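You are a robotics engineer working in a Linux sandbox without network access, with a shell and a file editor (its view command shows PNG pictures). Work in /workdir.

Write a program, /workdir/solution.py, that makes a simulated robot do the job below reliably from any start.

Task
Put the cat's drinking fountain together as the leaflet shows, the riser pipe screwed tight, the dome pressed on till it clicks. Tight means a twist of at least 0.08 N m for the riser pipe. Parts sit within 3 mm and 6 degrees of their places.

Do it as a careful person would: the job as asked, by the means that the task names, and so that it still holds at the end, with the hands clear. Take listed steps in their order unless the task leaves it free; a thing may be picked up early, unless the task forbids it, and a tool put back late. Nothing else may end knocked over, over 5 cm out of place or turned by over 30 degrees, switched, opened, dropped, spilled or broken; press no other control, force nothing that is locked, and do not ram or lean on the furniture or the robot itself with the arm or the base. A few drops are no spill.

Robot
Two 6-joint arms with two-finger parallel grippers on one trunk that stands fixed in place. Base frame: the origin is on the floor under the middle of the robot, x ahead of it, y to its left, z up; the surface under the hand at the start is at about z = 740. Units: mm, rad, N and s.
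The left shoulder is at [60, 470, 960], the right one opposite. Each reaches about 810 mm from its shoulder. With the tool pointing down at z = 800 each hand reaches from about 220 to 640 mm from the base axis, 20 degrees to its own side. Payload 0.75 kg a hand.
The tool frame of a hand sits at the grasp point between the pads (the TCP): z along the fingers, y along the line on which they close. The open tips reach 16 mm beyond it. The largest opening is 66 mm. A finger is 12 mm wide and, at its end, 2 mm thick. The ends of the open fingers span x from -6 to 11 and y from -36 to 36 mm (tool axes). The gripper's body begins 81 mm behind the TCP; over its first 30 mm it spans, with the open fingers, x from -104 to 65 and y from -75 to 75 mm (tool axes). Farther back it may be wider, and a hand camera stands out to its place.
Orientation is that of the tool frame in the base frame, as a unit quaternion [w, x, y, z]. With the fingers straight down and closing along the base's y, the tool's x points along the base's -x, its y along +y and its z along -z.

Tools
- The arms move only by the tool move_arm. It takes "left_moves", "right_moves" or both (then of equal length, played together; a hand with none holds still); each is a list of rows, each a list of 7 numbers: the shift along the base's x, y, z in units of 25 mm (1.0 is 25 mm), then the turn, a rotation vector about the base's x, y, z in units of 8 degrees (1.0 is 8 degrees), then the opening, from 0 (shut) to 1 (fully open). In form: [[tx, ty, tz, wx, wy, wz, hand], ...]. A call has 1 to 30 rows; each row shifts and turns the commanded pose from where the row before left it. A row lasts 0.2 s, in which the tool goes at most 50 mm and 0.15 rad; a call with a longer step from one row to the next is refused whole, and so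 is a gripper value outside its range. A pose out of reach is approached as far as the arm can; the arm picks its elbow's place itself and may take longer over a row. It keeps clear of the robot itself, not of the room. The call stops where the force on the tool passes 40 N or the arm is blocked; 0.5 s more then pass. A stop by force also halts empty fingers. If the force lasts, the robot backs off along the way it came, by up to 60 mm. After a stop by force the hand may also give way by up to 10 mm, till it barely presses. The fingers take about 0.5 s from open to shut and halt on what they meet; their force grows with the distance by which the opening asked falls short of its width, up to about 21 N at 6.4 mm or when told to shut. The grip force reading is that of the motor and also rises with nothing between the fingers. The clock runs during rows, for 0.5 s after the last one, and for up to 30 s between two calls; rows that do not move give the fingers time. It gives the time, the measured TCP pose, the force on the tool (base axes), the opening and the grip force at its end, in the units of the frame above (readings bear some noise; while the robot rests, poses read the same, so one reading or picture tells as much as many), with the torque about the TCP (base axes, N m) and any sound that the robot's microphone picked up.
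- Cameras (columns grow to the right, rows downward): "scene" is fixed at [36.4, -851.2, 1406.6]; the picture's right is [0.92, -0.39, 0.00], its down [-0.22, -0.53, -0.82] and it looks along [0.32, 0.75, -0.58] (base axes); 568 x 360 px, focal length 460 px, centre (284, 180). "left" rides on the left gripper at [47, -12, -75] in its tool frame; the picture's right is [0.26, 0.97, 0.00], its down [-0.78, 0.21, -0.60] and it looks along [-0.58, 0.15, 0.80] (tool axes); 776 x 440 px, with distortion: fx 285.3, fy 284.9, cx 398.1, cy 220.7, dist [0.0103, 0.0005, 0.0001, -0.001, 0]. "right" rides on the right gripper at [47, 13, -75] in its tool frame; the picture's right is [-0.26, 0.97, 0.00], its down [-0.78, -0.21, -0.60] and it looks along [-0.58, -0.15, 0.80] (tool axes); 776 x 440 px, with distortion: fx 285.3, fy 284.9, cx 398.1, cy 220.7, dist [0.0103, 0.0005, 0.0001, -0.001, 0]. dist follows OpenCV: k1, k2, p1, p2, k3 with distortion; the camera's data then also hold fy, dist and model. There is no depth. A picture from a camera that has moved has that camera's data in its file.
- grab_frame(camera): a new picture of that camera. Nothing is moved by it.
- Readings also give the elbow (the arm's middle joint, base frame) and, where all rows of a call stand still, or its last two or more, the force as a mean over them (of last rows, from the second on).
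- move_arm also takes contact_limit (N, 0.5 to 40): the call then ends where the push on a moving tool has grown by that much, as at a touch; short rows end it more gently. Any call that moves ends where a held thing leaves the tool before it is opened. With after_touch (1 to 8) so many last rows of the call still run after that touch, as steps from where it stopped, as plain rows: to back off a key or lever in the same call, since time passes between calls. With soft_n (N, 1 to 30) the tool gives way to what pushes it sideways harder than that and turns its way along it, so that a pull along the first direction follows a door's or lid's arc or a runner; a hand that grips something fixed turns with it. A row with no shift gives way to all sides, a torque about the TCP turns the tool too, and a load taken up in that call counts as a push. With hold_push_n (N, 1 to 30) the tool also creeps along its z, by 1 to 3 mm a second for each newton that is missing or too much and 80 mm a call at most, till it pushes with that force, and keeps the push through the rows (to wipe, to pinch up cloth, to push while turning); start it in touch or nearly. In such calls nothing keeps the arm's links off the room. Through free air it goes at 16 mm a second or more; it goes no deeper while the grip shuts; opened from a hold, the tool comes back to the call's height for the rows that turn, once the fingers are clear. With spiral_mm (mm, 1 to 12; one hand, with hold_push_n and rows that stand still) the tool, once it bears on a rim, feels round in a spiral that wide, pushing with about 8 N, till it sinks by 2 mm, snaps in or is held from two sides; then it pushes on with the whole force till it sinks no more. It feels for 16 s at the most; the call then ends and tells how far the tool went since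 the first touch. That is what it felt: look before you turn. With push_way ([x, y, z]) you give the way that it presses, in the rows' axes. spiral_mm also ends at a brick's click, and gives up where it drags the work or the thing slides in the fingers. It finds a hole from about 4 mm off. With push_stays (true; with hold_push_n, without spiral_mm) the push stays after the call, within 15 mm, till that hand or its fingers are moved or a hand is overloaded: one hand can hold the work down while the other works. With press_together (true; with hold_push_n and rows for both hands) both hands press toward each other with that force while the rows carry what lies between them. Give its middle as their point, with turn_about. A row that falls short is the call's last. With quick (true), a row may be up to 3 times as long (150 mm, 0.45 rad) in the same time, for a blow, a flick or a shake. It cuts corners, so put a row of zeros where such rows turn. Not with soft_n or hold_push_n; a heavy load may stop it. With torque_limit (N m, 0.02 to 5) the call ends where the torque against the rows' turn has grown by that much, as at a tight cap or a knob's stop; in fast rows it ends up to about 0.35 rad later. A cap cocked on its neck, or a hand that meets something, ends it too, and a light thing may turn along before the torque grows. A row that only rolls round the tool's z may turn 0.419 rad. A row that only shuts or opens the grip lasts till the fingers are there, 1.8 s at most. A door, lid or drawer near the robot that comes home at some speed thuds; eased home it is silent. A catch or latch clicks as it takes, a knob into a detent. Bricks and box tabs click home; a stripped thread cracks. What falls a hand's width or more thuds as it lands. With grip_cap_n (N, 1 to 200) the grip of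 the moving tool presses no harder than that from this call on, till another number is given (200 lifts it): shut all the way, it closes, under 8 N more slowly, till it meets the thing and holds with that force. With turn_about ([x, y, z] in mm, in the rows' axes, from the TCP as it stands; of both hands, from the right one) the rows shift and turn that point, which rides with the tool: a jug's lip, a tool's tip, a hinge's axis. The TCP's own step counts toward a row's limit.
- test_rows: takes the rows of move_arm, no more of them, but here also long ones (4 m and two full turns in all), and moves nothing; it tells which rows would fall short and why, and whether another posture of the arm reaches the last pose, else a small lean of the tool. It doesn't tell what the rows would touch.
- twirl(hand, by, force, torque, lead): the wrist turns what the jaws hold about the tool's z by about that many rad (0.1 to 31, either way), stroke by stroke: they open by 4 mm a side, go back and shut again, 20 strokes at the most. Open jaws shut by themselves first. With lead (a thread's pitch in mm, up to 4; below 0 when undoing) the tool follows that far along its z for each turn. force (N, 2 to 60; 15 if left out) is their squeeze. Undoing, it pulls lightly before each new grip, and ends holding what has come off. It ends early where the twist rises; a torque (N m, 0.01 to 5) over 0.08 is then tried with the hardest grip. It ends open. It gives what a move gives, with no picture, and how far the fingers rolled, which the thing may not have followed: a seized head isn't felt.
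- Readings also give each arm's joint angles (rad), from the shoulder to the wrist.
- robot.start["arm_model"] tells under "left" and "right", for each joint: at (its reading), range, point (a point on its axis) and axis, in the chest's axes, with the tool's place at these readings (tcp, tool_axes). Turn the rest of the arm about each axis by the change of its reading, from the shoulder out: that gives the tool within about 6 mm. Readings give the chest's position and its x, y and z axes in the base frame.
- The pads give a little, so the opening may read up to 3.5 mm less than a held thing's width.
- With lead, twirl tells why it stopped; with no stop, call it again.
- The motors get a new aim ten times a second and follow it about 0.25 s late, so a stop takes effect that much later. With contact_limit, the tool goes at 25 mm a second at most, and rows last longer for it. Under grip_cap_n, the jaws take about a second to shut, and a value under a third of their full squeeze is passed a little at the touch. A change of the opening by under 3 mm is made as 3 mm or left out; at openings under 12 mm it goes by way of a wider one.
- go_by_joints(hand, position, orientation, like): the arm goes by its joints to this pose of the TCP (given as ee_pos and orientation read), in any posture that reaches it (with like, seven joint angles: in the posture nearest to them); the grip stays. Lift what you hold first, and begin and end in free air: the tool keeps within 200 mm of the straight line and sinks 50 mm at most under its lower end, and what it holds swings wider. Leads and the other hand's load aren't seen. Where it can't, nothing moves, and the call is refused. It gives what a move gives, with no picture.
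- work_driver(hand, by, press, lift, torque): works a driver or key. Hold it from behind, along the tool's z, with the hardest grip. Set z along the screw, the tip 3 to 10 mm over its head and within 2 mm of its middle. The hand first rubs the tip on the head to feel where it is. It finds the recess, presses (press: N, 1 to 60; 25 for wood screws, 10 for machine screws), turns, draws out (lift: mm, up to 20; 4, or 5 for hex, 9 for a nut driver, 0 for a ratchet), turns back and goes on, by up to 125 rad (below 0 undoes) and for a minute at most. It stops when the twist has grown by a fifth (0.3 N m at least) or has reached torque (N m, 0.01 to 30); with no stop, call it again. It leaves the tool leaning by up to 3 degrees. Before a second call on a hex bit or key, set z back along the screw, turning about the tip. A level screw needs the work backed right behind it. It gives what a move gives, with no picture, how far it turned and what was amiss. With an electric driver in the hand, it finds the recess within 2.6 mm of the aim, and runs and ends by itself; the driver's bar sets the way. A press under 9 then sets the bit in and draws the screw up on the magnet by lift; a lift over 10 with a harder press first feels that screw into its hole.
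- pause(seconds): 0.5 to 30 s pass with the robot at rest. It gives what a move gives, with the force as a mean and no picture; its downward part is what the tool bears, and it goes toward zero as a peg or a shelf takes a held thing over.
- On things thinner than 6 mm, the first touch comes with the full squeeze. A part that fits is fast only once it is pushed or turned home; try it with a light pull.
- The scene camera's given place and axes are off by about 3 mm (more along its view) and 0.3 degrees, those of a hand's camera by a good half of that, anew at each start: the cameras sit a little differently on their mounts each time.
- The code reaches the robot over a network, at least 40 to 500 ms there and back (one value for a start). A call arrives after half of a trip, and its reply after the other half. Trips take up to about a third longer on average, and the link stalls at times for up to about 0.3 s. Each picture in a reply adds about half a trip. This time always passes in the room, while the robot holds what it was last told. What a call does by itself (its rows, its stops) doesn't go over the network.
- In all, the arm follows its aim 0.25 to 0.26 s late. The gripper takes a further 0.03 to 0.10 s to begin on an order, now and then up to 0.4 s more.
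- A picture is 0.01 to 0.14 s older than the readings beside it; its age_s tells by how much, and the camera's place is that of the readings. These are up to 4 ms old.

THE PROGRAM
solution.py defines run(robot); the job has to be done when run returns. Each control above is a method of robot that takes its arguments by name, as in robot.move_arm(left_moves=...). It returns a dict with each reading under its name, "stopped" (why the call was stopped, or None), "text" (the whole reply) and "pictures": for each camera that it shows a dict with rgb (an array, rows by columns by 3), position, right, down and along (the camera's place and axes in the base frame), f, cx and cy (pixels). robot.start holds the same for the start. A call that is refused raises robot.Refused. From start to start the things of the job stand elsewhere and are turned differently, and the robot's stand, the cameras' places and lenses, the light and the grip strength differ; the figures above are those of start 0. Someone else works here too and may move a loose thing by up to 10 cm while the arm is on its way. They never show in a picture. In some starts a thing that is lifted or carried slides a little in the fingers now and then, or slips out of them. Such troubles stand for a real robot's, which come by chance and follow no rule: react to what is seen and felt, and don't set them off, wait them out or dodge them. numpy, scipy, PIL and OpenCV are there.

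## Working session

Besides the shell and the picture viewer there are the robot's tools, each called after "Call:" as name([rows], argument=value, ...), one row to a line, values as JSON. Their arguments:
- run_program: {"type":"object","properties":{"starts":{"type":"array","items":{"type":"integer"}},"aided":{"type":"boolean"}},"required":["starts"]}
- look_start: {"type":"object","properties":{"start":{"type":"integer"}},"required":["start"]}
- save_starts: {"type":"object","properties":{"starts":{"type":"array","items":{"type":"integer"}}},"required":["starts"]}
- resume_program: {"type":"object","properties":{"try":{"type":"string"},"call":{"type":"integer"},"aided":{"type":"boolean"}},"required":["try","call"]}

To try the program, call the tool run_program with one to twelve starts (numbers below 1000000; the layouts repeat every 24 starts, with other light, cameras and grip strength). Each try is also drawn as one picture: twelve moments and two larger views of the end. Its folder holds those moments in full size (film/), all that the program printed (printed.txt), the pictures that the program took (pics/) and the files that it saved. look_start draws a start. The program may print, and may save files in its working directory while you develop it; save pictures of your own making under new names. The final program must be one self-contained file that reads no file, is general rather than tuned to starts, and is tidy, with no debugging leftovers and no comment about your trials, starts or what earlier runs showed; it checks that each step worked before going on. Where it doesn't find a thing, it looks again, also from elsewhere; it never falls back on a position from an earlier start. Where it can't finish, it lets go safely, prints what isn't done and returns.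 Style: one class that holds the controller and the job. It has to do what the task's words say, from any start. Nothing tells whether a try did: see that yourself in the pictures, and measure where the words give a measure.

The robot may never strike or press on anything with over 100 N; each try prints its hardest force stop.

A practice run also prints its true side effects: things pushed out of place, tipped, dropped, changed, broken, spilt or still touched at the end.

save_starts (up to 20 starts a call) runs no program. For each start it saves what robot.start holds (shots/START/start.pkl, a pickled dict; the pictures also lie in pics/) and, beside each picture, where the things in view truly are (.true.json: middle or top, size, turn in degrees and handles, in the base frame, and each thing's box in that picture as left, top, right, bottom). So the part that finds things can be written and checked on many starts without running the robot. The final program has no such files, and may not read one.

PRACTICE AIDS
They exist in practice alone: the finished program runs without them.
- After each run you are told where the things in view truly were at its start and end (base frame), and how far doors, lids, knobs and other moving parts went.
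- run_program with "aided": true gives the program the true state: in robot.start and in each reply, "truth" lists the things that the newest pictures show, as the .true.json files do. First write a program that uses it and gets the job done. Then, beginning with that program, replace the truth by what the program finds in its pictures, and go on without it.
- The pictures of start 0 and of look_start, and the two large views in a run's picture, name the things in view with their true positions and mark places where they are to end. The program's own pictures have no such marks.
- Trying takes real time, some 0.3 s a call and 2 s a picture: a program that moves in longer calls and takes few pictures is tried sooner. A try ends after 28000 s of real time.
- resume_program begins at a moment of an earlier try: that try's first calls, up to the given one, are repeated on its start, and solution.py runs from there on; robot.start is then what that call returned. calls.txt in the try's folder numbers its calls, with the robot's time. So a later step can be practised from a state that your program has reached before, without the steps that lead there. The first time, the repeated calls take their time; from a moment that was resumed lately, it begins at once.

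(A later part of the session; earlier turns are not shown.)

```bash
cd /workdir; cat t42.py; cat off.py | head -60; echo; for s in 135 140; do echo == $s; ls runs/057_start$s; tail -70 runs/057_start$s/log.txt | cut -c1-230; done
```

```text
from off import *
import os,re
from multiprocessing import Pool
def one(d):
    out=[]; n=0; run=d.split('/')[-1]
    for fn in sorted(glob.glob(d+'/st/*.pkl')):
        s=pickle.load(open(fn,'rb')); call=int(fn[-7:-4])
        names=[k for k,t in s['things'].items() if t.parent in s['things'] and k not in s['done'] and t.offset is not None and t.seat is not None]
        for name in names:
            try: f,v=load(run,call)
            except Exception as e: continue
            if not f.known(name): continue
            n+=1; a=f.things[name].offset.copy(); s0=f.match_things(v,[name]).scores[0]; m0=f.offset_from_seat(name)
            f.follow_drop(v,name)
            if not np.allclose(a,f.things[name].offset):
                r=f.match_things(v,[name]); f.absorb(v,r)
                ts=[t for t in f.truth or [] if NAMES.get(t['name'])==name.split()[0]]
                t=min(ts,key=lambda t:np.hypot(*(f.where(name)[:2,3]-t['centre'][:2]))) if ts else None
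                out.append(f"{run} {call} {name} {s0.share:.2f}->{r.scores[0].share:.2f}/{r.scores[0].count} {tw(m0)} -> {tw(f.offset_from_seat(name))} truth {t and (t['foot_top_z'][0],t['tilt'])}")
    return n,out
if __name__=='__main__':
    ds=[d for r in sys.argv[1:] for d in sorted(glob.glob(f'/workdir/runs/{r}_*')) if os.path.exists(d+'/log.pkl')]
    R=Pool(os.cpu_count()).map(one,ds); print(len(ds),sum(r[0] for r in R),'views')
    for r in R:
        for l in r[1]: print(l)
"""offline helpers"""
import pickle,json,time,sys,glob
src=''.join(open(f).read() for f in sorted(glob.glob('/workdir/src/*.py')))
exec(compile(src,'main','exec'))
np.set_printoptions(precision=1,suppress=True,linewidth=200)
NAMES={'fountain basin':'basin','water pump':'pump','foam block':'foam','filter deck':'deck','carbon filter':'filter','drinking dish':'dish','spacer':'spacer','cascade saucer':'saucer','riser pipe':'pipe','bubbler dome':'dome','dish tray':'tray','filter tray':'tray'}
def draw(f,view,names=None,sc=1):
    im=cv2.resize(view.rgb.astype(np.uint8),None,fx=sc,fy=sc,interpolation=cv2.INTER_CUBIC); view.pose=f.camera(view.hand)
    items=[(f.things[n].shape,f.where(n),f.screens([n])) for n in names or f.things if f.known(n)]+[(s,T,[]) for s,T in f.fingers(view.hand)]
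    for s,T,scr in items:
        P,n,m,w,_=find_edges(view,s,T,scr,2.5); uv=project(view,transform(inverse(view.pose)@T,P))
        for u,mm,ww in zip(uv,m,w): cv2.circle(im,tuple(np.round(((u+.5)*sc-.5)*8).astype(int)),7,(0,255,0) if ww>.2 and np.linalg.norm(u-mm)<1.2 else (255,0,0),-1,cv2.LINE_AA,3)
    return im
def mont(ims,out,cols=2):
    h,w=ims[0].shape[:2]; M=np.zeros((h*((len(ims)+cols-1)//cols),w*cols,3),np.uint8)
    for k,i in enumerate(ims): M[h*(k//cols):h*(k//cols)+i.shape[0],w*(k%cols):w*(k%cols)+i.shape[1]]=i
    cv2.imwrite(out,M[...,::-1])
def truth_of(s):
    th={}
    for c in ('scene','left','right'):
        for t in json.load(open(f'/workdir/shots/{s}/pics/000_{c}.true.json'))['things']: th[t['name'],tuple(t['centre'])]=t
    return name_truth(th.values())
def name_truth(ts):
    out={}
    for t in ts:
        n=NAMES.get(t['name'])
        if n in('foam','filter','tray'): n+=' 2' if n+' 1' in out else ' 1'
        if n: out[n]=upright(*t['centre'][:2],t['foot_top_z'][0],np.radians(t['yaw']))
    return out

_logs={}
def load(run,call,state=None):
    """belief and view at a grab_frame call"""
    d=sorted(glob.glob(f'/workdir/runs/{run}*'),key=len)[0]
    if d not in _logs: _logs[d]=pickle.load(open(d+'/log.pkl','rb'))
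    st,log=_logs[d]; grabs=[e for e in log if e[1]=='grab_frame']
    k=[e[0] for e in grabs].index(call); files=sorted([f for f in glob.glob(d+'/pics/*.png') if not f.split('/')[-1].startswith('000')],key=lambda f:int(f.split('/')[-1].split('_')[0]))
    hand=grabs[k][2]['camera']; pic=dict(grabs[k][3]['pictures'][hand]); fn=files[k-len(grabs)]; assert hand in fn
    pic['rgb']=cv2.imread(fn)[...,::-1]
    f=Fountain.__new__(Fountain); f.__dict__.update(pickle.load(open(d+(f'/state_{state}.pkl' if state else f'/st/{call:03d}.pkl'),'rb')))
    for n,t in f.things.items(): t.shape=shape_of(n,t.parent in HANDS); t.task=TASKS.get(n.split()[0]); t.askew=getattr(t,'askew',False)
    if state: f.take_readings([e for e in log if e[0]<call and e[1]!='grab_frame'][-1][3])
    f.truth=grabs[k][3].get('truth')
    return f,f.take_view(hand,pic)
def tw(t): return np.r_[t[:3], np.degrees(t[3:])]

== 135
calls.txt
film
film.png
log.pkl
log.txt
ov
pics
printed.txt
solution.py
st
state_18.pkl
state_204.pkl
state_32.pkl
state_44.pkl
state_55.pkl
state_64.pkl
state_77.pkl
state_90.pkl
   [140] left at [430.2 181.3 931.4] miss [0.2 1.2 1.5 0.  0.2 0.2] gap 66.1 F [-7.5, 6.0, -2.0] t 234.0 
   [141] left saw deck:111/0.98 filter 2:126/0.93 S 1 cam [ 0.   0.2 -0.2 -0.   0.  -0. ]
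   [142] left at [260.6  60.6 960.5] miss [ 0.6  0.5  0.5 -0.4 -0.1  0.2] gap 66.1 F [-3.7, 8.1, -2.4] t 236.9 
   [143] left saw basin:177/0.54 saucer:53/0.96 filter 2:71/1.00 S 1 cam [-0.4 -0.1  0.2  0.   0.  -0. ]
   [144] left at [291.4 400.  991.6] miss [ 1.3  0.   1.6 -0.  -0.4 -0. ] gap 66.1 F [5.5, -2.7, 1.9] t 240.6 
   [145] right at [ 240.5 -269.5  998.8] miss [ 0.5  0.5 -1.1 -0.2  0.5 -0.2] gap 0.0 F [-3.4, -4.9, -2.0] t 242.7 
   [146] right saw pump:24/0.83 S 5 cam [-0.2  0.  -1.1 -0.2  0.2  0. ]
   [147] right at [ 529.6 -269.2 1003.4] miss [-0.5  0.6  3.2  0.  -0.3  0.2] gap 0.0 F [-8.4, -3.4, -2.3] t 246.0 
   [149] right at [ 330.4 -430.3  980.4] miss [ 0.4 -0.3  0.3  0.  -0.1  0.2] gap 66.1 F [4.3, 2.2, 1.0] t 249.1 
   [150] right saw dish:132/0.92 dome:36/0.97 S 2 cam [-0.  -0.   0.3  0.1 -0.1 -0.1]
   [151] right at [ 450.  -400.3  930.6] miss [ 0.1 -0.3  0.7  0.1 -0.2 -0.2] gap 66.1 F [-6.4, -1.6, -1.1] t 251.3 
   [152] right saw dish:154/0.84 saucer:56/0.98 pipe:53/0.79 dome:44/0.93 spacer:23/0.91 S 2 cam [ 0.2 -0.  -0.4 -0.   0.   0. ]
   [153] right at [ 430.3 -179.5  931.5] miss [ 0.4  0.4  1.4  0.1 -0.4 -0. ] gap 66.1 F [-8.1, -5.8, -1.2] t 254.2 
   [154] right saw basin:54/0.67 saucer:104/1.00 pipe:55/0.78 dome:32/0.97 spacer:58/0.93 S 1 cam [ 0.1  0.  -0.2  0.  -0.  -0. ]
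   [155] right at [259.7 -60.6 960.6] miss [-0.3 -0.6  0.5  0.   0.  -0.1] gap 66.1 F [-4.3, -9.3, -2.3] t 257.1 
   [156] right saw basin:188/0.63 dish:96/0.92 saucer:66/1.00 pump:51/0.80 spacer:37/0.95 S 10 cam [-1.   0.6  0.3 -0.  -0.   0.2]
   [157] right at [ 290.3 -399.6  989.5] miss [ 0.1  0.4 -0.5  0.2 -0.1  0.2] gap 66.1 F [4.2, 2.4, 2.5] t 260.8 
   [158] left at [300.9 270.4 999.1] miss [ 0.9  0.4 -0.9  0.2  0.1  0.1] gap 66.1 F [-4.3, 3.9, -2.2] t 262.7 
   [159] left saw basin:21/0.81 deck:300/0.95 filter 1:56/0.88 filter 2:97/0.91 S 2 cam [ 0.  -0.3 -0.1  0.   0.1 -0. ]
   [160] left at [370.1 268.6 998.7] miss [ 0.1 -1.4 -1.4 -0.1 -0.   0.1] gap 0.0 F [-5.8, 2.9, -1.3] t 264.7 
   [161] left saw filter 1:97/0.92 filter 2:81/0.89 S 1 cam [-0.1 -0.2  0.2 -0.   0.  -0. ]
   [162] left at [490.3 270.6 991.5] miss [ 0.2  0.5  1.5 -0.  -0.1  0. ] gap 0.0 F [-9.1, 3.4, -2.9] t 267.1 
   [163] left saw deck:147/1.00 filter 2:82/1.00 S 1 cam [ 0.1  0.1 -0.  -0.   0.   0. ]
   [164] left at [378.9  90.4 980.7] miss [-1.2  0.4  0.6 -0.2 -0.  -0.2] gap 66.1 F [-7.7, 9.3, -3.2] t 270.1 
   [165] left saw deck:159/0.94 filter 2:91/0.92 pump:53/0.79 S 6 cam [ 0.1  0.3 -0.9  0.  -0.  -0. ]
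   [166] left at [290.5 400.3 992.6] miss [ 0.6  0.5  2.3  0.2 -0.2 -0. ] gap 66.1 F [4.1, -2.8, 1.8] t 273.6 
   [167] right at [ 300.3 -269.9  998.6] miss [ 0.3  0.1 -1.3 -0.3  0.1  0.2] gap 66.1 F [-4.5, -4.0, -1.2] t 275.5 
   [168] right saw basin:22/0.68 dish:318/0.94 saucer:69/1.00 pipe:43/0.74 dome:33/0.91 spacer:31/0.97 S 3 cam [-0.1  0.1  0.1 -0.  -0.   0. ]
   [169] right at [ 370.5 -270.   999.2] miss [ 0.4 -0.  -0.7  0.1  0.2 -0. ] gap 0.0 F [-6.3, -1.9, -2.2] t 277.8 
   [170] right saw basin:62/0.79 saucer:44/0.98 dome:35/1.00 S 0 cam [-0.  -0.1  0.2  0.  -0.   0. ]
   [171] right at [ 489.9 -269.4  991.1] miss [-0.1  0.6  1.1 -0.1  0.1 -0.1] gap 0.0 F [-9.4, -3.0, -3.3] t 280.2 
   [172] right saw dish:202/0.86 saucer:63/0.97 dome:30/1.00 spacer:57/0.91 S 3 cam [ 0.1  0.1  0.2 -0.  -0.1  0. ]
   [173] right at [379.  -89.9 980.8] miss [-0.8  0.1  0.8  0.3 -0.1  0. ] gap 65.7 F [-7.9, -10.0, -3.3] t 283.2 
   [174] right saw basin:135/0.55 dish:115/0.80 saucer:71/1.00 pipe:49/0.73 dome:20/0.90 pump:48/0.83 spacer:44/0.93 S 7 cam [ 0.4 -0.5 -0.4 -0.   0.  -0.1]
   [175] right at [ 289.3 -400.2  989.9] miss [-0.5 -0.5 -0.2 -0.1 -0.1  0.2] gap 65.7 F [3.9, 1.9, 1.1] t 286.8 
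   [176] left at [ 240.7  268.8 1000.1] miss [ 0.7 -1.2  0.1  0.2  0.4 -0.1] gap 0.0 F [-2.7, 4.8, -2.6] t 289.0 
   [177] left saw filter 1:83/0.98 S 0 cam [-0.1 -0.   0.1  0.   0.   0. ]
   [178] left at [ 529.9  269.  1000.5] miss [-0.2 -1.   0.5 -0.2 -0.2  0.2] gap 0.0 F [-9.7, 3.0, -2.8] t 292.3 
   [179] left saw deck:378/0.99 S 1 cam [ 0.1 -0.3  0.  -0.   0.  -0. ]
   [180] left at [330.3 429.9 981.7] miss [ 0.3 -0.2  1.7  0.  -0.5 -0.1] gap 65.7 F [5.5, -1.8, 0.1] t 295.4 
   [181] left saw deck:171/0.94 filter 1:118/0.97 S 1 cam [ 0.3 -0.1  0.1 -0.  -0.  -0. ]
   [182] left at [449.7 399.9 929.8] miss [-0.2 -0.1 -0.2  0.   0.2  0.1] gap 65.7 F [-7.2, 2.4, -0.6] t 297.8 
   [183] left saw deck:188/0.99 filter 1:90/1.00 filter 2:122/0.84 S 1 cam [ 0.  -0.   0.1 -0.   0.  -0. ]
   [184] left at [429.  179.7 931.6] miss [-1.  -0.4  1.6 -0.1 -0.3 -0. ] gap 65.7 F [-7.8, 6.2, -1.3] t 300.8 
   [185] left saw deck:109/0.95 filter 2:125/0.93 S 0 cam [-0.   0.2 -0.1  0.   0.  -0. ]
   [186] left at [258.1  59.8 960.1] miss [-1.9 -0.2  0.1 -0.2 -0.   0. ] gap 65.7 F [-3.9, 8.6, -1.6] t 303.5 
   [187] left saw saucer:53/0.96 filter 2:71/1.00 pump:52/0.71 S 4 cam [-0.6  0.4 -0.2 -0.   0.  -0. ]
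   [188] left at [291.4 398.6 990.7] miss [ 1.2 -1.3  0.6  0.1 -0.1 -0.2] gap 65.7 F [5.0, -1.7, 1.1] t 307.1 
   [189] right at [ 240.7 -270.5  998.5] miss [ 0.7 -0.5 -1.5 -0.1  0.3 -0. ] gap 0.0 F [-2.6, -5.0, -2.4] t 309.3 
   [190] right saw pump:26/0.85 S 4 cam [-0.3 -0.1 -0.7 -0.1  0.1  0. ]
   [191] right at [ 529.6 -269.8 1002. ] miss [-0.5  0.1  1.9  0.1 -0.1 -0. ] gap 0.0 F [-8.7, -3.7, -2.7] t 312.6 
   [193] right at [ 330.4 -429.6  979.8] miss [ 0.4  0.4 -0.2 -0.4 -0.1 -0.1] gap 66.1 F [6.6, 2.3, 0.8] t 315.8 
   [194] right saw dish:132/0.91 dome:36/0.94 S 1 cam [ 0.2 -0.1  0.2  0.  -0.1 -0.1]
   [195] right at [ 450.3 -400.4  930.9] miss [ 0.3 -0.4  0.9  0.3  0.  -0.1] gap 66.1 F [-7.0, -1.1, -0.2] t 318.1 
   [196] right saw dish:156/0.85 saucer:57/0.93 pipe:53/0.74 dome:44/0.98 spacer:20/0.95 S 2 cam [-0.2 -0.  -0.1 -0.  -0.   0. ]
   [197] right at [ 428.3 -180.1  930.8] miss [-1.7 -0.1  0.8  0.1 -0.1  0. ] gap 66.1 F [-6.0, -6.0, -0.8] t 321.1 
   [198] right saw basin:52/0.71 dish:222/0.71 saucer:104/1.00 pipe:57/0.70 dome:32/0.97 spacer:58/0.97 S 5 cam [ 0.4  0.1 -0.1 -0.1  0.   0. ]
   [199] right at [260.  -59.7 960. ] miss [ 0.1  0.2 -0.   0.3  0.1  0.1] gap 66.1 F [-4.2, -8.5, -1.3] t 324.1 
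   [200] right saw basin:189/0.63 dish:90/0.80 saucer:66/1.00 pump:51/0.88 spacer:37/0.92 S 11 cam [-0.8  0.4  0.2 -0.1 -0.   0.1]
I can't find the foam 2
   [201] left grip 66.0 gap 65.7 0.1
   [202] left at [289.9 400.5 989.5] miss [-0.1  0.5 -0.5  0.2  0.2 -0.1] gap 65.7 F [-3.4, 1.0, -1.2] t 326.7 
   [203] right grip 66.0 gap 66.1 0.0
   [204] right at [ 291.  -399.2  990. ] miss [ 0.8  0.8 -0.  -0.  -0.2 -0. ] gap 66.1 F [4.5, 2.9, 1.6] t 330.7 
Not done: foam 2, pipe, deck, filter 1, filter 2, dish, spacer, saucer, dome
      truth pump [334.0, 6.0, 771.0] [746.0, 797.0] 3.0 14 err [3.1 1.  0.2] 0.8
      truth foam 1 [368.0, 8.0, 767.0] [752.0, 783.0] 3.0 5 err [ 6.6  1.9 -5.8] 1.1
=== end at call 204, t 330.7
[  8.5  -1.8   4.9  -6.4 -14.8 -20.1   0.    0.6  -0.1   8.8  -1.3   0.   -0.8   1.    2.5   0.2   2.4  -1.5  -0.    0.   -0.    0.    0.   -0. ] [ 1.1 -0.6 -7.4 -2.8  8.7  6.6  5.   9.9 11.4  1.6  3.   5.2]
[  6.1  -0.7   1.6   1.3 -45.3 -60.7   0.    0.    0.5  -1.2   6.2   0.   -1.4  -1.5   0.3  -0.1  -1.3   1.   -0.    0.    0.   -0.    0.    0. ] [ 0.7 -2.1 -3.1 -1.6  2.9 -4.2  7.5 10.4  9.7  1.2  2.6  5.2]
== 140
calls.txt
film
film.png
log.pkl
log.txt
ov
pics
printed.txt
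solution.py
st
state_108.pkl
state_117.pkl
state_132.pkl
state_142.pkl
state_272.pkl
state_31.pkl
state_59.pkl
state_70.pkl
state_94.pkl
   [210] left at [260.9  59.7 960.3] miss [ 0.9 -0.2  0.3 -0.1 -0.2  0. ] gap 66.1 F [-4.9, 8.9, -1.3] t 384.7 
   [211] left saw basin:213/0.54 deck:156/0.95 filter 1:82/0.99 filter 2:90/1.00 pump:51/0.90 S 3 cam [ 0.1 -0.1  0.2 -0.1 -0.1  0. ]
   [212] left at [290.4 400.1 990.4] miss [ 0.4 -0.   0.5 -0.3 -0.9 -0.3] gap 66.1 F [5.3, -2.5, 1.6] t 388.6 
   [213] right at [ 241.7 -269.3  997.4] miss [ 1.7  0.7 -2.5 -0.4  0.2  0.5] gap 0.0 F [-2.5, -2.9, -2.1] t 390.8 
   [214] right saw basin:75/0.73 pump:43/0.95 spacer:52/0.94 S 1 cam [-0.  -0.3  0.2  0.  -0.1 -0. ]
   [215] right at [ 530.1 -272.  1000.3] miss [ 0.2 -2.   0.4  0.1 -0.1  0.3] gap 0.0 F [-8.7, -3.0, -3.0] t 394.5 
   [216] right saw dish:383/0.89 S 10 cam [-0.7 -0.3  0.4 -0.  -0.1  0. ]
   [217] right at [ 329.6 -428.8  979.2] miss [-0.5  1.1 -0.7  0.1 -0.5  0.5] gap 65.5 F [5.1, 1.4, 0.4] t 398.0 
   [218] right saw dish:291/0.84 pipe:47/0.81 dome:36/0.92 spacer:59/0.88 S 3 cam [-0.6 -0.2  0.  -0.  -0.1  0. ]
   [219] right at [ 448.8 -399.8  931. ] miss [-1.3  0.2  1.1  0.2  0.3  0.1] gap 65.5 F [-6.0, -1.8, -0.5] t 400.8 
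   [220] right saw dish:344/0.83 saucer:76/1.00 pipe:44/0.95 dome:43/0.84 S 2 cam [-0.2 -0.1 -0.1 -0.  -0.  -0. ]
   [221] right at [ 431.  -180.9  931.3] miss [ 0.9 -1.1  1.3 -0.1 -0.1 -0.1] gap 65.5 F [-6.3, -4.9, -1.6] t 404.1 
   [222] right saw dish:103/0.74 saucer:90/1.00 pipe:48/0.71 S 2 cam [ 0.2  0.2  0.1 -0.  -0.   0. ]
   [223] right at [259.3 -61.  958.7] miss [-0.7 -0.9 -1.3  0.1 -0.  -0.3] gap 65.5 F [-4.4, -7.1, -2.1] t 407.5 
   [224] right saw basin:183/0.52 saucer:57/0.96 filter 2:71/0.90 pump:59/0.86 S 2 cam [ 0.2  0.5 -0.   0.   0.1 -0. ]
   [225] right at [ 291.5 -398.9  991.7] miss [ 1.5  1.1  1.6 -0.1 -0.2  0.1] gap 65.5 F [4.6, 2.1, 2.0] t 411.4 
   [226] left at [297.5 270.3 998.6] miss [-2.4  0.3 -1.4  0.2  0.1 -0.3] gap 66.1 F [-4.7, 4.0, -2.1] t 413.6 
   [227] left saw deck:302/0.94 filter 1:98/0.91 filter 2:98/0.91 S 1 cam [ 0.2  0.1 -0.  -0.  -0.  -0. ]
   [228] left at [370.6 270.9 998.6] miss [ 0.6  0.9 -1.4 -0.1  0.2  0.1] gap 0.0 F [-5.1, 2.3, -1.8] t 416.2 
   [229] left saw filter 1:79/0.89 filter 2:75/0.87 S 1 cam [-0.1  0.1 -0.1  0.   0.   0. ]
   [230] left at [490.5 269.  991.1] miss [ 0.5 -0.9  1.1  0.1 -0.1  0. ] gap 0.0 F [-8.5, 4.3, -3.1] t 419.0 
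   [231] left saw deck:124/0.98 filter 1:76/1.00 filter 2:77/1.00 S 1 cam [ 0.1  0.  -0.3  0.   0.  -0. ]
   [232] left at [381.1  89.7 981.6] miss [ 1.1 -0.3  1.5 -0.3 -0.1  0.4] gap 65.5 F [-7.4, 9.9, -3.6] t 422.3 
   [233] left saw deck:81/0.91 filter 1:95/0.94 filter 2:108/0.92 pump:50/0.98 S 1 cam [ 0.1  0.2 -0.4 -0.  -0.   0. ]
   [234] left at [289.5 399.7 992.3] miss [-0.4 -0.2  2.2 -0.  -0.6 -0.3] gap 65.5 F [4.9, -2.6, 0.6] t 426.4 
   [235] right at [ 300.6 -269.2  998.9] miss [ 0.6  0.8 -1.1 -0.1  0.2 -0.1] gap 65.5 F [-4.0, -2.2, -1.9] t 428.6 
   [236] right saw dish:204/0.89 saucer:69/1.00 spacer:51/0.96 S 1 cam [-0.  0.  0. -0.  0. -0.]
   [237] right at [ 369.7 -270.   999.2] miss [-0.3 -0.1 -0.8 -0.1 -0.1  0.2] gap 0.0 F [-5.1, -2.2, -1.0] t 431.0 
   [238] right saw saucer:28/1.00 pipe:46/0.78 dome:32/0.94 S 0 cam [ 0.1 -0.   0.1 -0.  -0.  -0. ]
   [239] right at [ 490.1 -271.3  992.5] miss [ 0.  -1.4  2.5 -0.1  0.1 -0.1] gap 0.0 F [-8.0, -2.0, -2.4] t 433.9 
   [240] right saw dish:194/0.81 saucer:73/1.00 dome:28/0.75 S 8 cam [-0.1 -0.1 -0.1 -0.  -0.   0. ]
   [241] right at [381.2 -89.2 982.5] miss [ 1.2  0.7  2.4  0.  -0.1 -0. ] gap 66.1 F [-7.7, -7.9, -2.8] t 437.4 
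   [242] right saw basin:136/0.76 deck:184/0.91 dish:184/0.83 saucer:65/0.95 pump:50/0.94 S 6 cam [ 0.5  0.5 -0.3 -0.1  0.   0. ]
   [243] right at [ 288.7 -399.7  990.3] miss [-1.   0.4  0.1  0.2 -0.4 -0.1] gap 66.1 F [4.4, 2.1, 0.9] t 441.5 
   [244] left at [238.6 270.6 997.7] miss [-1.4  0.6 -2.3  0.3  0.4 -0.1] gap 0.0 F [-2.2, 3.8, -2.7] t 443.6 
   [245] left saw pump:46/0.80 S 1 cam [ 0.  -0.   0.2 -0.1 -0.   0. ]
   [246] left at [ 529.7  269.8 1000.8] miss [-0.3 -0.2  0.8  0.   0.1 -0.2] gap 0.0 F [-9.2, 3.3, -2.9] t 447.4 
   [247] left saw deck:384/0.99 S 3 cam [ 0.1  0.  -0.6 -0.   0.1 -0. ]
   [248] left at [330.2 427.2 980.9] miss [ 0.1 -2.8  0.7  0.1 -0.7 -0.2] gap 65.5 F [6.9, -0.8, 1.2] t 451.0 
   [249] left saw deck:20/0.90 S 1 cam [-0.1 -0.2  0.1 -0.1 -0.  -0.1]
   [250] left at [450.6 402.4 930.6] miss [ 0.6  2.3  0.6 -0.   0.3  0.1] gap 65.5 F [-7.0, 1.8, -1.1] t 453.7 
   [251] left saw deck:17/1.00 filter 1:116/0.96 filter 2:84/1.00 S 1 cam [-0.1  0.2  0.2 -0.  -0.  -0. ]
   [252] left at [430.4 181.4 930.2] miss [ 0.4  1.4  0.2 -0.1 -0.   0.1] gap 65.5 F [-7.8, 6.1, -2.4] t 457.1 
   [253] left saw deck:241/0.97 filter 1:132/1.00 filter 2:146/0.99 S 1 cam [ 0.   0.2 -0.2  0.   0.  -0. ]
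   [254] left at [261.1  59.5 960.9] miss [ 1.  -0.4  0.8  0.1  0.1  0. ] gap 65.5 F [-4.5, 9.6, -2.0] t 460.6 
   [255] left saw basin:212/0.55 deck:156/0.94 filter 1:82/1.00 filter 2:90/0.99 pump:51/0.90 S 4 cam [ 0.  -0.1  0.4 -0.  -0.1  0. ]
   [256] left at [291.8 399.8 990.7] miss [ 1.9 -0.2  0.9 -0.2 -0.5 -0. ] gap 65.5 F [5.0, -2.8, 1.1] t 464.5 
   [257] right at [ 241.4 -270.3  999.6] miss [ 1.4 -0.3 -0.4 -0.  -0.1  0.2] gap 0.0 F [-2.9, -3.2, -1.9] t 466.6 
   [258] right saw basin:75/0.72 pump:43/0.98 spacer:52/0.94 S 1 cam [ 0.1  0.   0.1 -0.  -0.  -0. ]
   [259] right at [ 529.2 -269.2 1001. ] miss [-0.6  0.8  1.   0.1 -0.2  0.1] gap 0.0 F [-8.6, -2.7, -2.9] t 470.4 
   [260] right saw dish:381/0.90 S 8 cam [-0.5 -0.2  0.3 -0.  -0.1  0. ]
   [261] right at [ 331.  -429.5  979.6] miss [ 0.8  0.4 -0.3  0.  -0.1  0.1] gap 65.7 F [5.7, 1.6, 0.8] t 473.9 
   [262] right saw dish:290/0.84 pipe:47/0.79 dome:36/0.86 spacer:58/0.86 S 2 cam [-0.2 -0.1  0.2 -0.  -0.1 -0. ]
   [263] right at [ 450.9 -400.9  928.3] miss [ 1.  -1.  -1.6  0.2  0.2 -0.1] gap 65.7 F [-6.2, -1.1, 0.1] t 476.7 
   [264] right saw dish:342/0.86 saucer:79/0.99 pipe:44/0.93 dome:43/0.88 S 2 cam [-0.4 -0.1  0.1 -0.  -0.  -0. ]
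   [265] right at [ 429.1 -180.4  932.4] miss [-1.  -0.5  2.5 -0.  -0.2  0. ] gap 65.7 F [-7.3, -5.6, -1.2] t 480.1 
   [266] right saw saucer:89/1.00 pipe:49/0.71 S 1 cam [-0.   0.3  0.1 -0.  -0.   0. ]
   [267] right at [258.9 -59.1 959.6] miss [-1.1  0.9 -0.4  0.1  0.1  0.2] gap 65.7 F [-4.2, -8.3, -0.6] t 483.5 
   [268] right saw basin:181/0.54 saucer:57/1.00 filter 2:71/0.96 pump:59/0.93 S 2 cam [ 0.1  0.6  0.2  0.   0.  -0. ]
I can't find the foam 2
   [269] left grip 66.0 gap 65.5 0.1
   [270] left at [289.6 399.8 987.9] miss [-0.4 -0.2 -2.1  0.2  0.3  0.1] gap 65.5 F [-4.1, 2.3, -1.6] t 486.7 
   [271] right grip 66.0 gap 65.7 0.1
   [272] right at [ 290.2 -401.8  990.8] miss [ 0.1 -1.5  0.9  0.2 -0.3  0.1] gap 65.7 F [3.8, 2.0, 2.7] t 491.0 
Not done: foam 2, pipe, deck, filter 1, filter 2, dish, spacer, saucer, dome
      truth pump [306.0, -9.0, 766.0] [746.0, 787.0] -36.0 0 err [3.9 1.5 0.3] 0.3
      truth foam 1 [334.0, -29.0, 761.0] [746.0, 776.0] 143.0 0 err [ 3.9  1.  -0. ] 0.4
=== end at call 272, t 491.0
[ 18.3  -4.9   3.9 -30.7  -3.7 -47.8   0.    0.1  -1.2   1.6   0.9   0.    2.1   0.1  -0.1   1.   -0.2  -0.2   0.   -0.    0.    0.   -0.   -0. ] [ 3.  -3.1  2.8  5.6 -6.5 -0.5  6.1  7.8  6.   1.2  2.8  3.4]
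[ 23.9   4.7  -8.4 -42.5 -35.  -33.4   0.   -0.4  -0.5  -8.    4.    0.   -0.6  -1.1  -0.5   0.8  -0.5  -0.1  -0.    0.    0.    0.    0.   -0. ] [-0.9 -0.8  0.1 -2.8  2.2  8.8  6.3  9.7  7.8  1.1  1.8  5.9]
```

```bash
cd /workdir; sed -n 1,135p runs/057_start135/log.txt | cut -c1-190 | awk 'NR>28' | head -90
```

```text
   [15] right at [ 488.3 -268.7  992. ] miss [-1.6  1.3  2.   0.1  0.2  0. ] gap 0.0 F [-9.3, -2.7, -3.4] t 35.3 
   [16] right saw dish:211/0.86 saucer:65/0.94 dome:27/1.00 spacer:59/0.93 S 7 cam [ 3.7 -0.1 -6.3  0.1 -0.7  0.2]
   [16] right saw basin:123/0.98 S 0 cam [ 0.3  0.2 -0.1  0.1 -0.1 -0. ]
   [17] right at [379.4 -89.6 980.7] miss [-0.5  0.4  0.7  0.1 -0.3 -0.5] gap 66.1 F [-7.6, -10.1, -2.5] t 39.2 
   [18] right saw basin:223/0.85 dish:120/0.81 saucer:71/1.00 pipe:49/0.76 dome:17/1.00 spacer:41/0.95 S 4 cam [-0.4  2.  -1.3  0.4 -0.4  0.1]
      truth basin [522.0, 12.0, 771.0] [740.0, 802.0] -177.0 0 err [13.3 -5.   0. ] -1.1
=== basin at call 18, t 39.2
   [19] right at [ 289.9 -400.2  990.7] miss [-0.1 -0.1  0.6 -0.2 -0.1  0.2] gap 66.1 F [4.8, 2.9, 1.6] t 43.4 
   [20] left at [437.9   1.3 853.2] miss [ 1.3 -0.7  3.6 -0.1 -0.7 -0.2] gap 66.1 F [-9.0, 10.0, -0.3] t 48.2 
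   [21] left saw basin:305/0.79 saucer:72/0.86 S 2 cam [ 3.8  3.2 -0.3  0.1  0.   0.5]
   [22] left at [430.8   5.5 819.4] miss [ 1.3 -0.5  0.9  0.1 -0.2  0.6] gap 36.1 F [3.4, -2.8, 2.9] t 50.4 
   [23] left saw basin:299/0.60 saucer:72/0.85 S 2 cam [ 0.3 -0.2  0.3  0.1  0.   0. ]
   [24] left at [431.1   5.4 807.1] miss [ 1.6 -0.7  2.5 -0.1 -0.5  0.3] gap 36.1 F [1.1, -0.5, 2.8] t 52.3 
   [25] left at [429.4   6.2 803.8] miss [-0.   0.1 -0.8  0.2 -0.1 -0.1] gap 36.1 F [-1.7, 2.4, 1.4] t 53.7 
   [26] left grip 0 gap 3.8 33.2
   [27] left at [263.2   5.2 801.9] miss [20.   9.1 -1.6  0.9 -0.5  2.4] gap 4.2 F [13.1, -3.4, 0.2] t 59.8 
   [28] left at [246.   -0.6 801.9] miss [ 2.8  3.5 -1.6  0.5  0.4  1.3] gap 4.2 F [7.2, -0.1, -2.6] t 61.2 
   [29] left grip 30 gap 30.4 0.7
   [30] left at [229.3  -7.9 844.6] miss [ 0.4 -0.2 -2.8  0.3  0.2  0.5] gap 30.0 F [0.3, 1.5, -3.7] t 64.1 
   [31] left at [334.4  23.  901.2] miss [ 0.3 -0.2  1.2  0.2  0.2 -0.7] gap 66.1 F [-7.3, 10.4, -1.3] t 68.1 
   [32] left saw basin:339/0.86 deck:38/0.95 dish:83/0.96 saucer:65/0.94 foam 1:25/1.00 pump:45/0.91 spacer:36/0.97 S 9 cam [-0.9  0.1 -0.4  0.   0.1 -0.1]
      truth basin [334.0, 5.0, 771.0] [740.0, 802.0] -177.0 0 err [4.6 0.3 0. ] 0.6
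      truth pump [485.0, 224.0, 764.0] [744.0, 785.0] -82.0 0 err [3.6 1.3 0.1] 2.0
=== pump at call 32, t 68.1
   plan pump left cost 22 lean 0.0 seat [0. 0. 6.] 0.0 room 17.9 7.0
   [33] left at [342.1   4.5 904.7] miss [-0.6 -0.9  1.6 -0.3  1.  -0.6] gap 66.1 F [2.4, -2.7, 3.1] t 73.1 
   [34] left saw basin:304/0.90 deck:30/0.80 foam 2:21/1.00 S 5 cam [-0.2  0.6  0.3  0.2 -0.   0.1]
   plan pump left cost 22 lean 0.0 seat [0. 0. 6.] 0.0 room 17.9 7.0
   [35] left at [489.1 220.3 821.8] miss [-0.  -1.2  0.8 -0.4 -0.7 -0.3] gap 66.1 F [1.1, -1.2, 1.4] t 78.6 
   [36] left saw basin:29/0.76 deck:232/0.94 foam 1:43/1.00 pump:145/0.76 S 3 cam [-0.3 -0.1 -0.2 -0.  -0.2 -0. ]
   [37] left at [488.9 220.5 790.2] miss [-0.  -1.2  0.   0.1 -0.3 -0.2] gap 52.1 F [-5.7, 2.9, 1.9] t 80.6 
   [38] left saw deck:183/0.86 foam 1:36/1.00 pump:189/0.90 S 7 cam [-0.1  0.2  0.1  0.1  0.   0. ]
   [39] left at [487.7 221.2 773.9] miss [-1.3 -0.3 -2.2  0.1  0.1  0.2] gap 52.1 F [-8.1, 4.0, 0.7] t 82.6 
   [40] left at [489.9 220.7 775.1] miss [ 0.8 -0.8 -1.1  0.  -0.5  0. ] gap 52.1 F [2.6, -1.8, -2.9] t 84.0 
   [41] left grip 0 gap 35.0 33.5
   [42] left at [490.3 221.4 799.8] miss [ 0.1  0.1 -1.2  0.   0.1  0. ] gap 35.0 F [0.3, 0.1, -5.7] t 87.4 
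   [43] left at [489.7 221.9 827.9] miss [-0.6  0.5 -1.9  0.1  0.1 -0. ] gap 35.0 F [-1.3, 0.0, -4.6] t 89.1 
   [44] left saw deck:261/0.96 foam 1:51/1.00 pump:178/0.94 S 5 cam [-0.2  0.  -0.3 -0.1 -0.1 -0. ]
      truth basin [334.0, 5.0, 771.0] [740.0, 802.0] -177.0 0 err [ 4.   2.3 -0. ] 0.7
      truth pump [485.0, 225.0, 817.0] [797.0, 838.0] -82.0 0 err [ 4.1  1.3 -1.2] 0.2
=== put pump at call 44, t 89.1
   [45] left at [343.6   7.  809.6] miss [ 1.3 -0.3  2.1 -0.1  1.1 -0.3] gap 35.0 F [0.7, -2.2, 0.5] t 95.2 
   [46] left saw basin:174/0.91 pump:177/0.94 S 3 cam [-0.1  0.5  0.5  0.   0.   0. ]
   [47] left at [342.9   6.9 791.7] miss [ 1.  -0.   2.3 -0.2  0.9 -0.5] gap 35.0 F [2.0, -1.3, 2.2] t 97.4 
   [48] left saw basin:168/0.88 pump:177/0.93 S 1 cam [ 0.1 -0.1 -0.1 -0.   0.   0. ]
      pump off seat [ 1.1  0.3 13.5 -0.1  0.7 -0.5]
TEST RELEASE pump
   [49] left grip 44 gap 44.1 0.1
   [50] left at [342.9   8.5 808. ] miss [-0.1  0.8 -3.4  0.5  0.2  0. ] gap 44.1 F [0.8, -0.4, -4.6] t 100.3 
   [51] left grip 0 gap 0.0 25.4
the pump slipped out of the fingers
      pump off seat [ 2.3 -1.7 33.3 -0.5  0.3 -0.3]
   [52] left grip 43 gap 42.9 0.0
   [53] left at [345.8   7.  855.5] miss [ 1.   1.3 -1.3  0.1 -0.3  0.1] gap 42.9 F [1.0, -1.4, -2.8] t 105.0 
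   [54] left at [345.8   7.3 879.7] miss [ 0.   0.4 -0.8  0.  -0.   0.1] gap 65.7 F [-0.4, 0.7, -4.2] t 106.5 
   [55] left saw basin:205/0.85 pump:88/0.82 S 4 cam [ 0.   0.1 -0.1  0.   0.   0. ]
      pump off seat [-0.9  0.4 -0.2 -0.7 -1.6 -0.3]
      truth basin [334.0, 5.0, 771.0] [740.0, 802.0] -177.0 0 err [ 3.8  1.7 -0. ] 0.7
      truth pump [335.0, 6.0, 771.0] [746.0, 797.0] 3.0 14 err [ 2.   1.2 -0. ] 0.4
      truth foam 1 [417.0, 207.0, 759.0] [744.0, 774.0] -84.0 0 err [3.2 1.2 0.3] 0.3
=== foam 1 at call 55, t 106.5
   plan foam 1 left cost 22 lean 0.0 seat [34.5  0.   6. ] 0.0 room 8.3 6.0
   plan foam 1 left cost 22 lean 0.0 seat [34.5  0.   6. ] 0.0 room 8.3 6.0
   [56] left at [420.4 202.6 820.2] miss [-0.3 -1.6 -0.1 -0.4  0.1  0.3] gap 65.7 F [1.0, -0.1, 1.9] t 112.2 
   [57] left saw deck:129/0.97 foam 1:56/1.00 S 1 cam [-0.2  0.3 -0.  -0.   0.   0. ]
   [58] left at [420.2 203.5 787.7] miss [-0.4 -0.7 -1.6 -0.1 -0.  -0.1] gap 48.6 F [-0.9, -0.3, 2.0] t 114.2 
   [59] left saw deck:63/0.90 foam 1:74/1.00 S 2 cam [ 0.1 -0.1 -0.1 -0.  -0.  -0. ]
   [60] left at [421.1 203.3 775.3] miss [ 0.4 -1.  -0.  -0.4 -0.4 -0. ] gap 48.6 F [0.7, -0.4, 2.3] t 116.1 
   [61] left grip 0 gap 28.1 7.9
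   [62] left at [420.8 203.2 800.2] miss [ 1.  -1.   1.  -0.3 -0.2 -0.1] gap 27.4 F [0.9, -0.4, -3.2] t 120.5 
   [63] left at [421.2 203.2 830.9] miss [ 0.4  0.   0.7 -0.1 -0.2  0. ] gap 27.4 F [0.3, 0.6, -3.6] t 122.2 
   [64] left saw deck:148/0.90 foam 1:45/1.00 S 1 cam [-0.   0.   0.1  0.   0.   0. ]
      truth basin [334.0, 5.0, 771.0] [740.0, 802.0] -177.0 0 err [ 3.8  1.8 -0. ] 0.7
      truth pump [335.0, 6.0, 771.0] [746.0, 797.0] 3.0 14 err [ 2.   1.2 -0. ] 0.4
      truth foam 1 [417.0, 206.0, 816.0] [801.0, 831.0] -84.0 1 err [3.9 0.9 0.2] -0.0
=== put foam 1 at call 64, t 122.2
   [65] left at [375.6   8.2 807.3] miss [-0.7 -0.9  2.4 -0.1 -0.4 -0.2] gap 27.4 F [0.8, -0.8, 2.8] t 128.4 
   [66] left saw basin:97/0.66 foam 1:45/1.00 S 2 cam [ 0.2  0.4  0.2  0.  -0.  -0. ]
   [67] left at [376.1   8.4 788.4] miss [-0.1 -0.4  1.7 -0.  -0.1  0.1] gap 27.4 F [-5.6, 8.2, 1.0] t 130.7 
   [68] left saw basin:67/0.75 foam 1:28/0.79 S 1 cam [ 0.1  0.  -0.3 -0.  -0.   0. ]
      foam 1 off seat [ 0.2  0.4 12.6 -0.  -0.1  0.2]
TEST RELEASE foam 1
   [69] left grip 40.5 gap 40.3 0.0
   [70] left at [376.2  10.3 808.3] miss [-0.1  1.5 -2.   0.2 -0.1 -0. ] gap 40.3 F [1.0, -1.5, -4.2] t 134.1 
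   [71] left grip 0 gap 0.0 2.0
the foam 1 slipped out of the fingers
      foam 1 off seat [ 0.5 -0.2 38.4 -0.  -0.1  0.2]
   [72] left grip 39.5 gap 39.1 0.1
   [73] left at [377.7   8.6 856.3] miss [-0.5  1.3 -2.6  0.4  0.2  0.1] gap 39.1 F [0.1, 0.9, -3.0] t 140.0 
   [74] left at [377.2   9.9 880.7] miss [-0.5  1.3 -0.6  0.1  0.   0.1] gap 66.1 F [-1.1, 1.6, -4.6] t 141.4 
```

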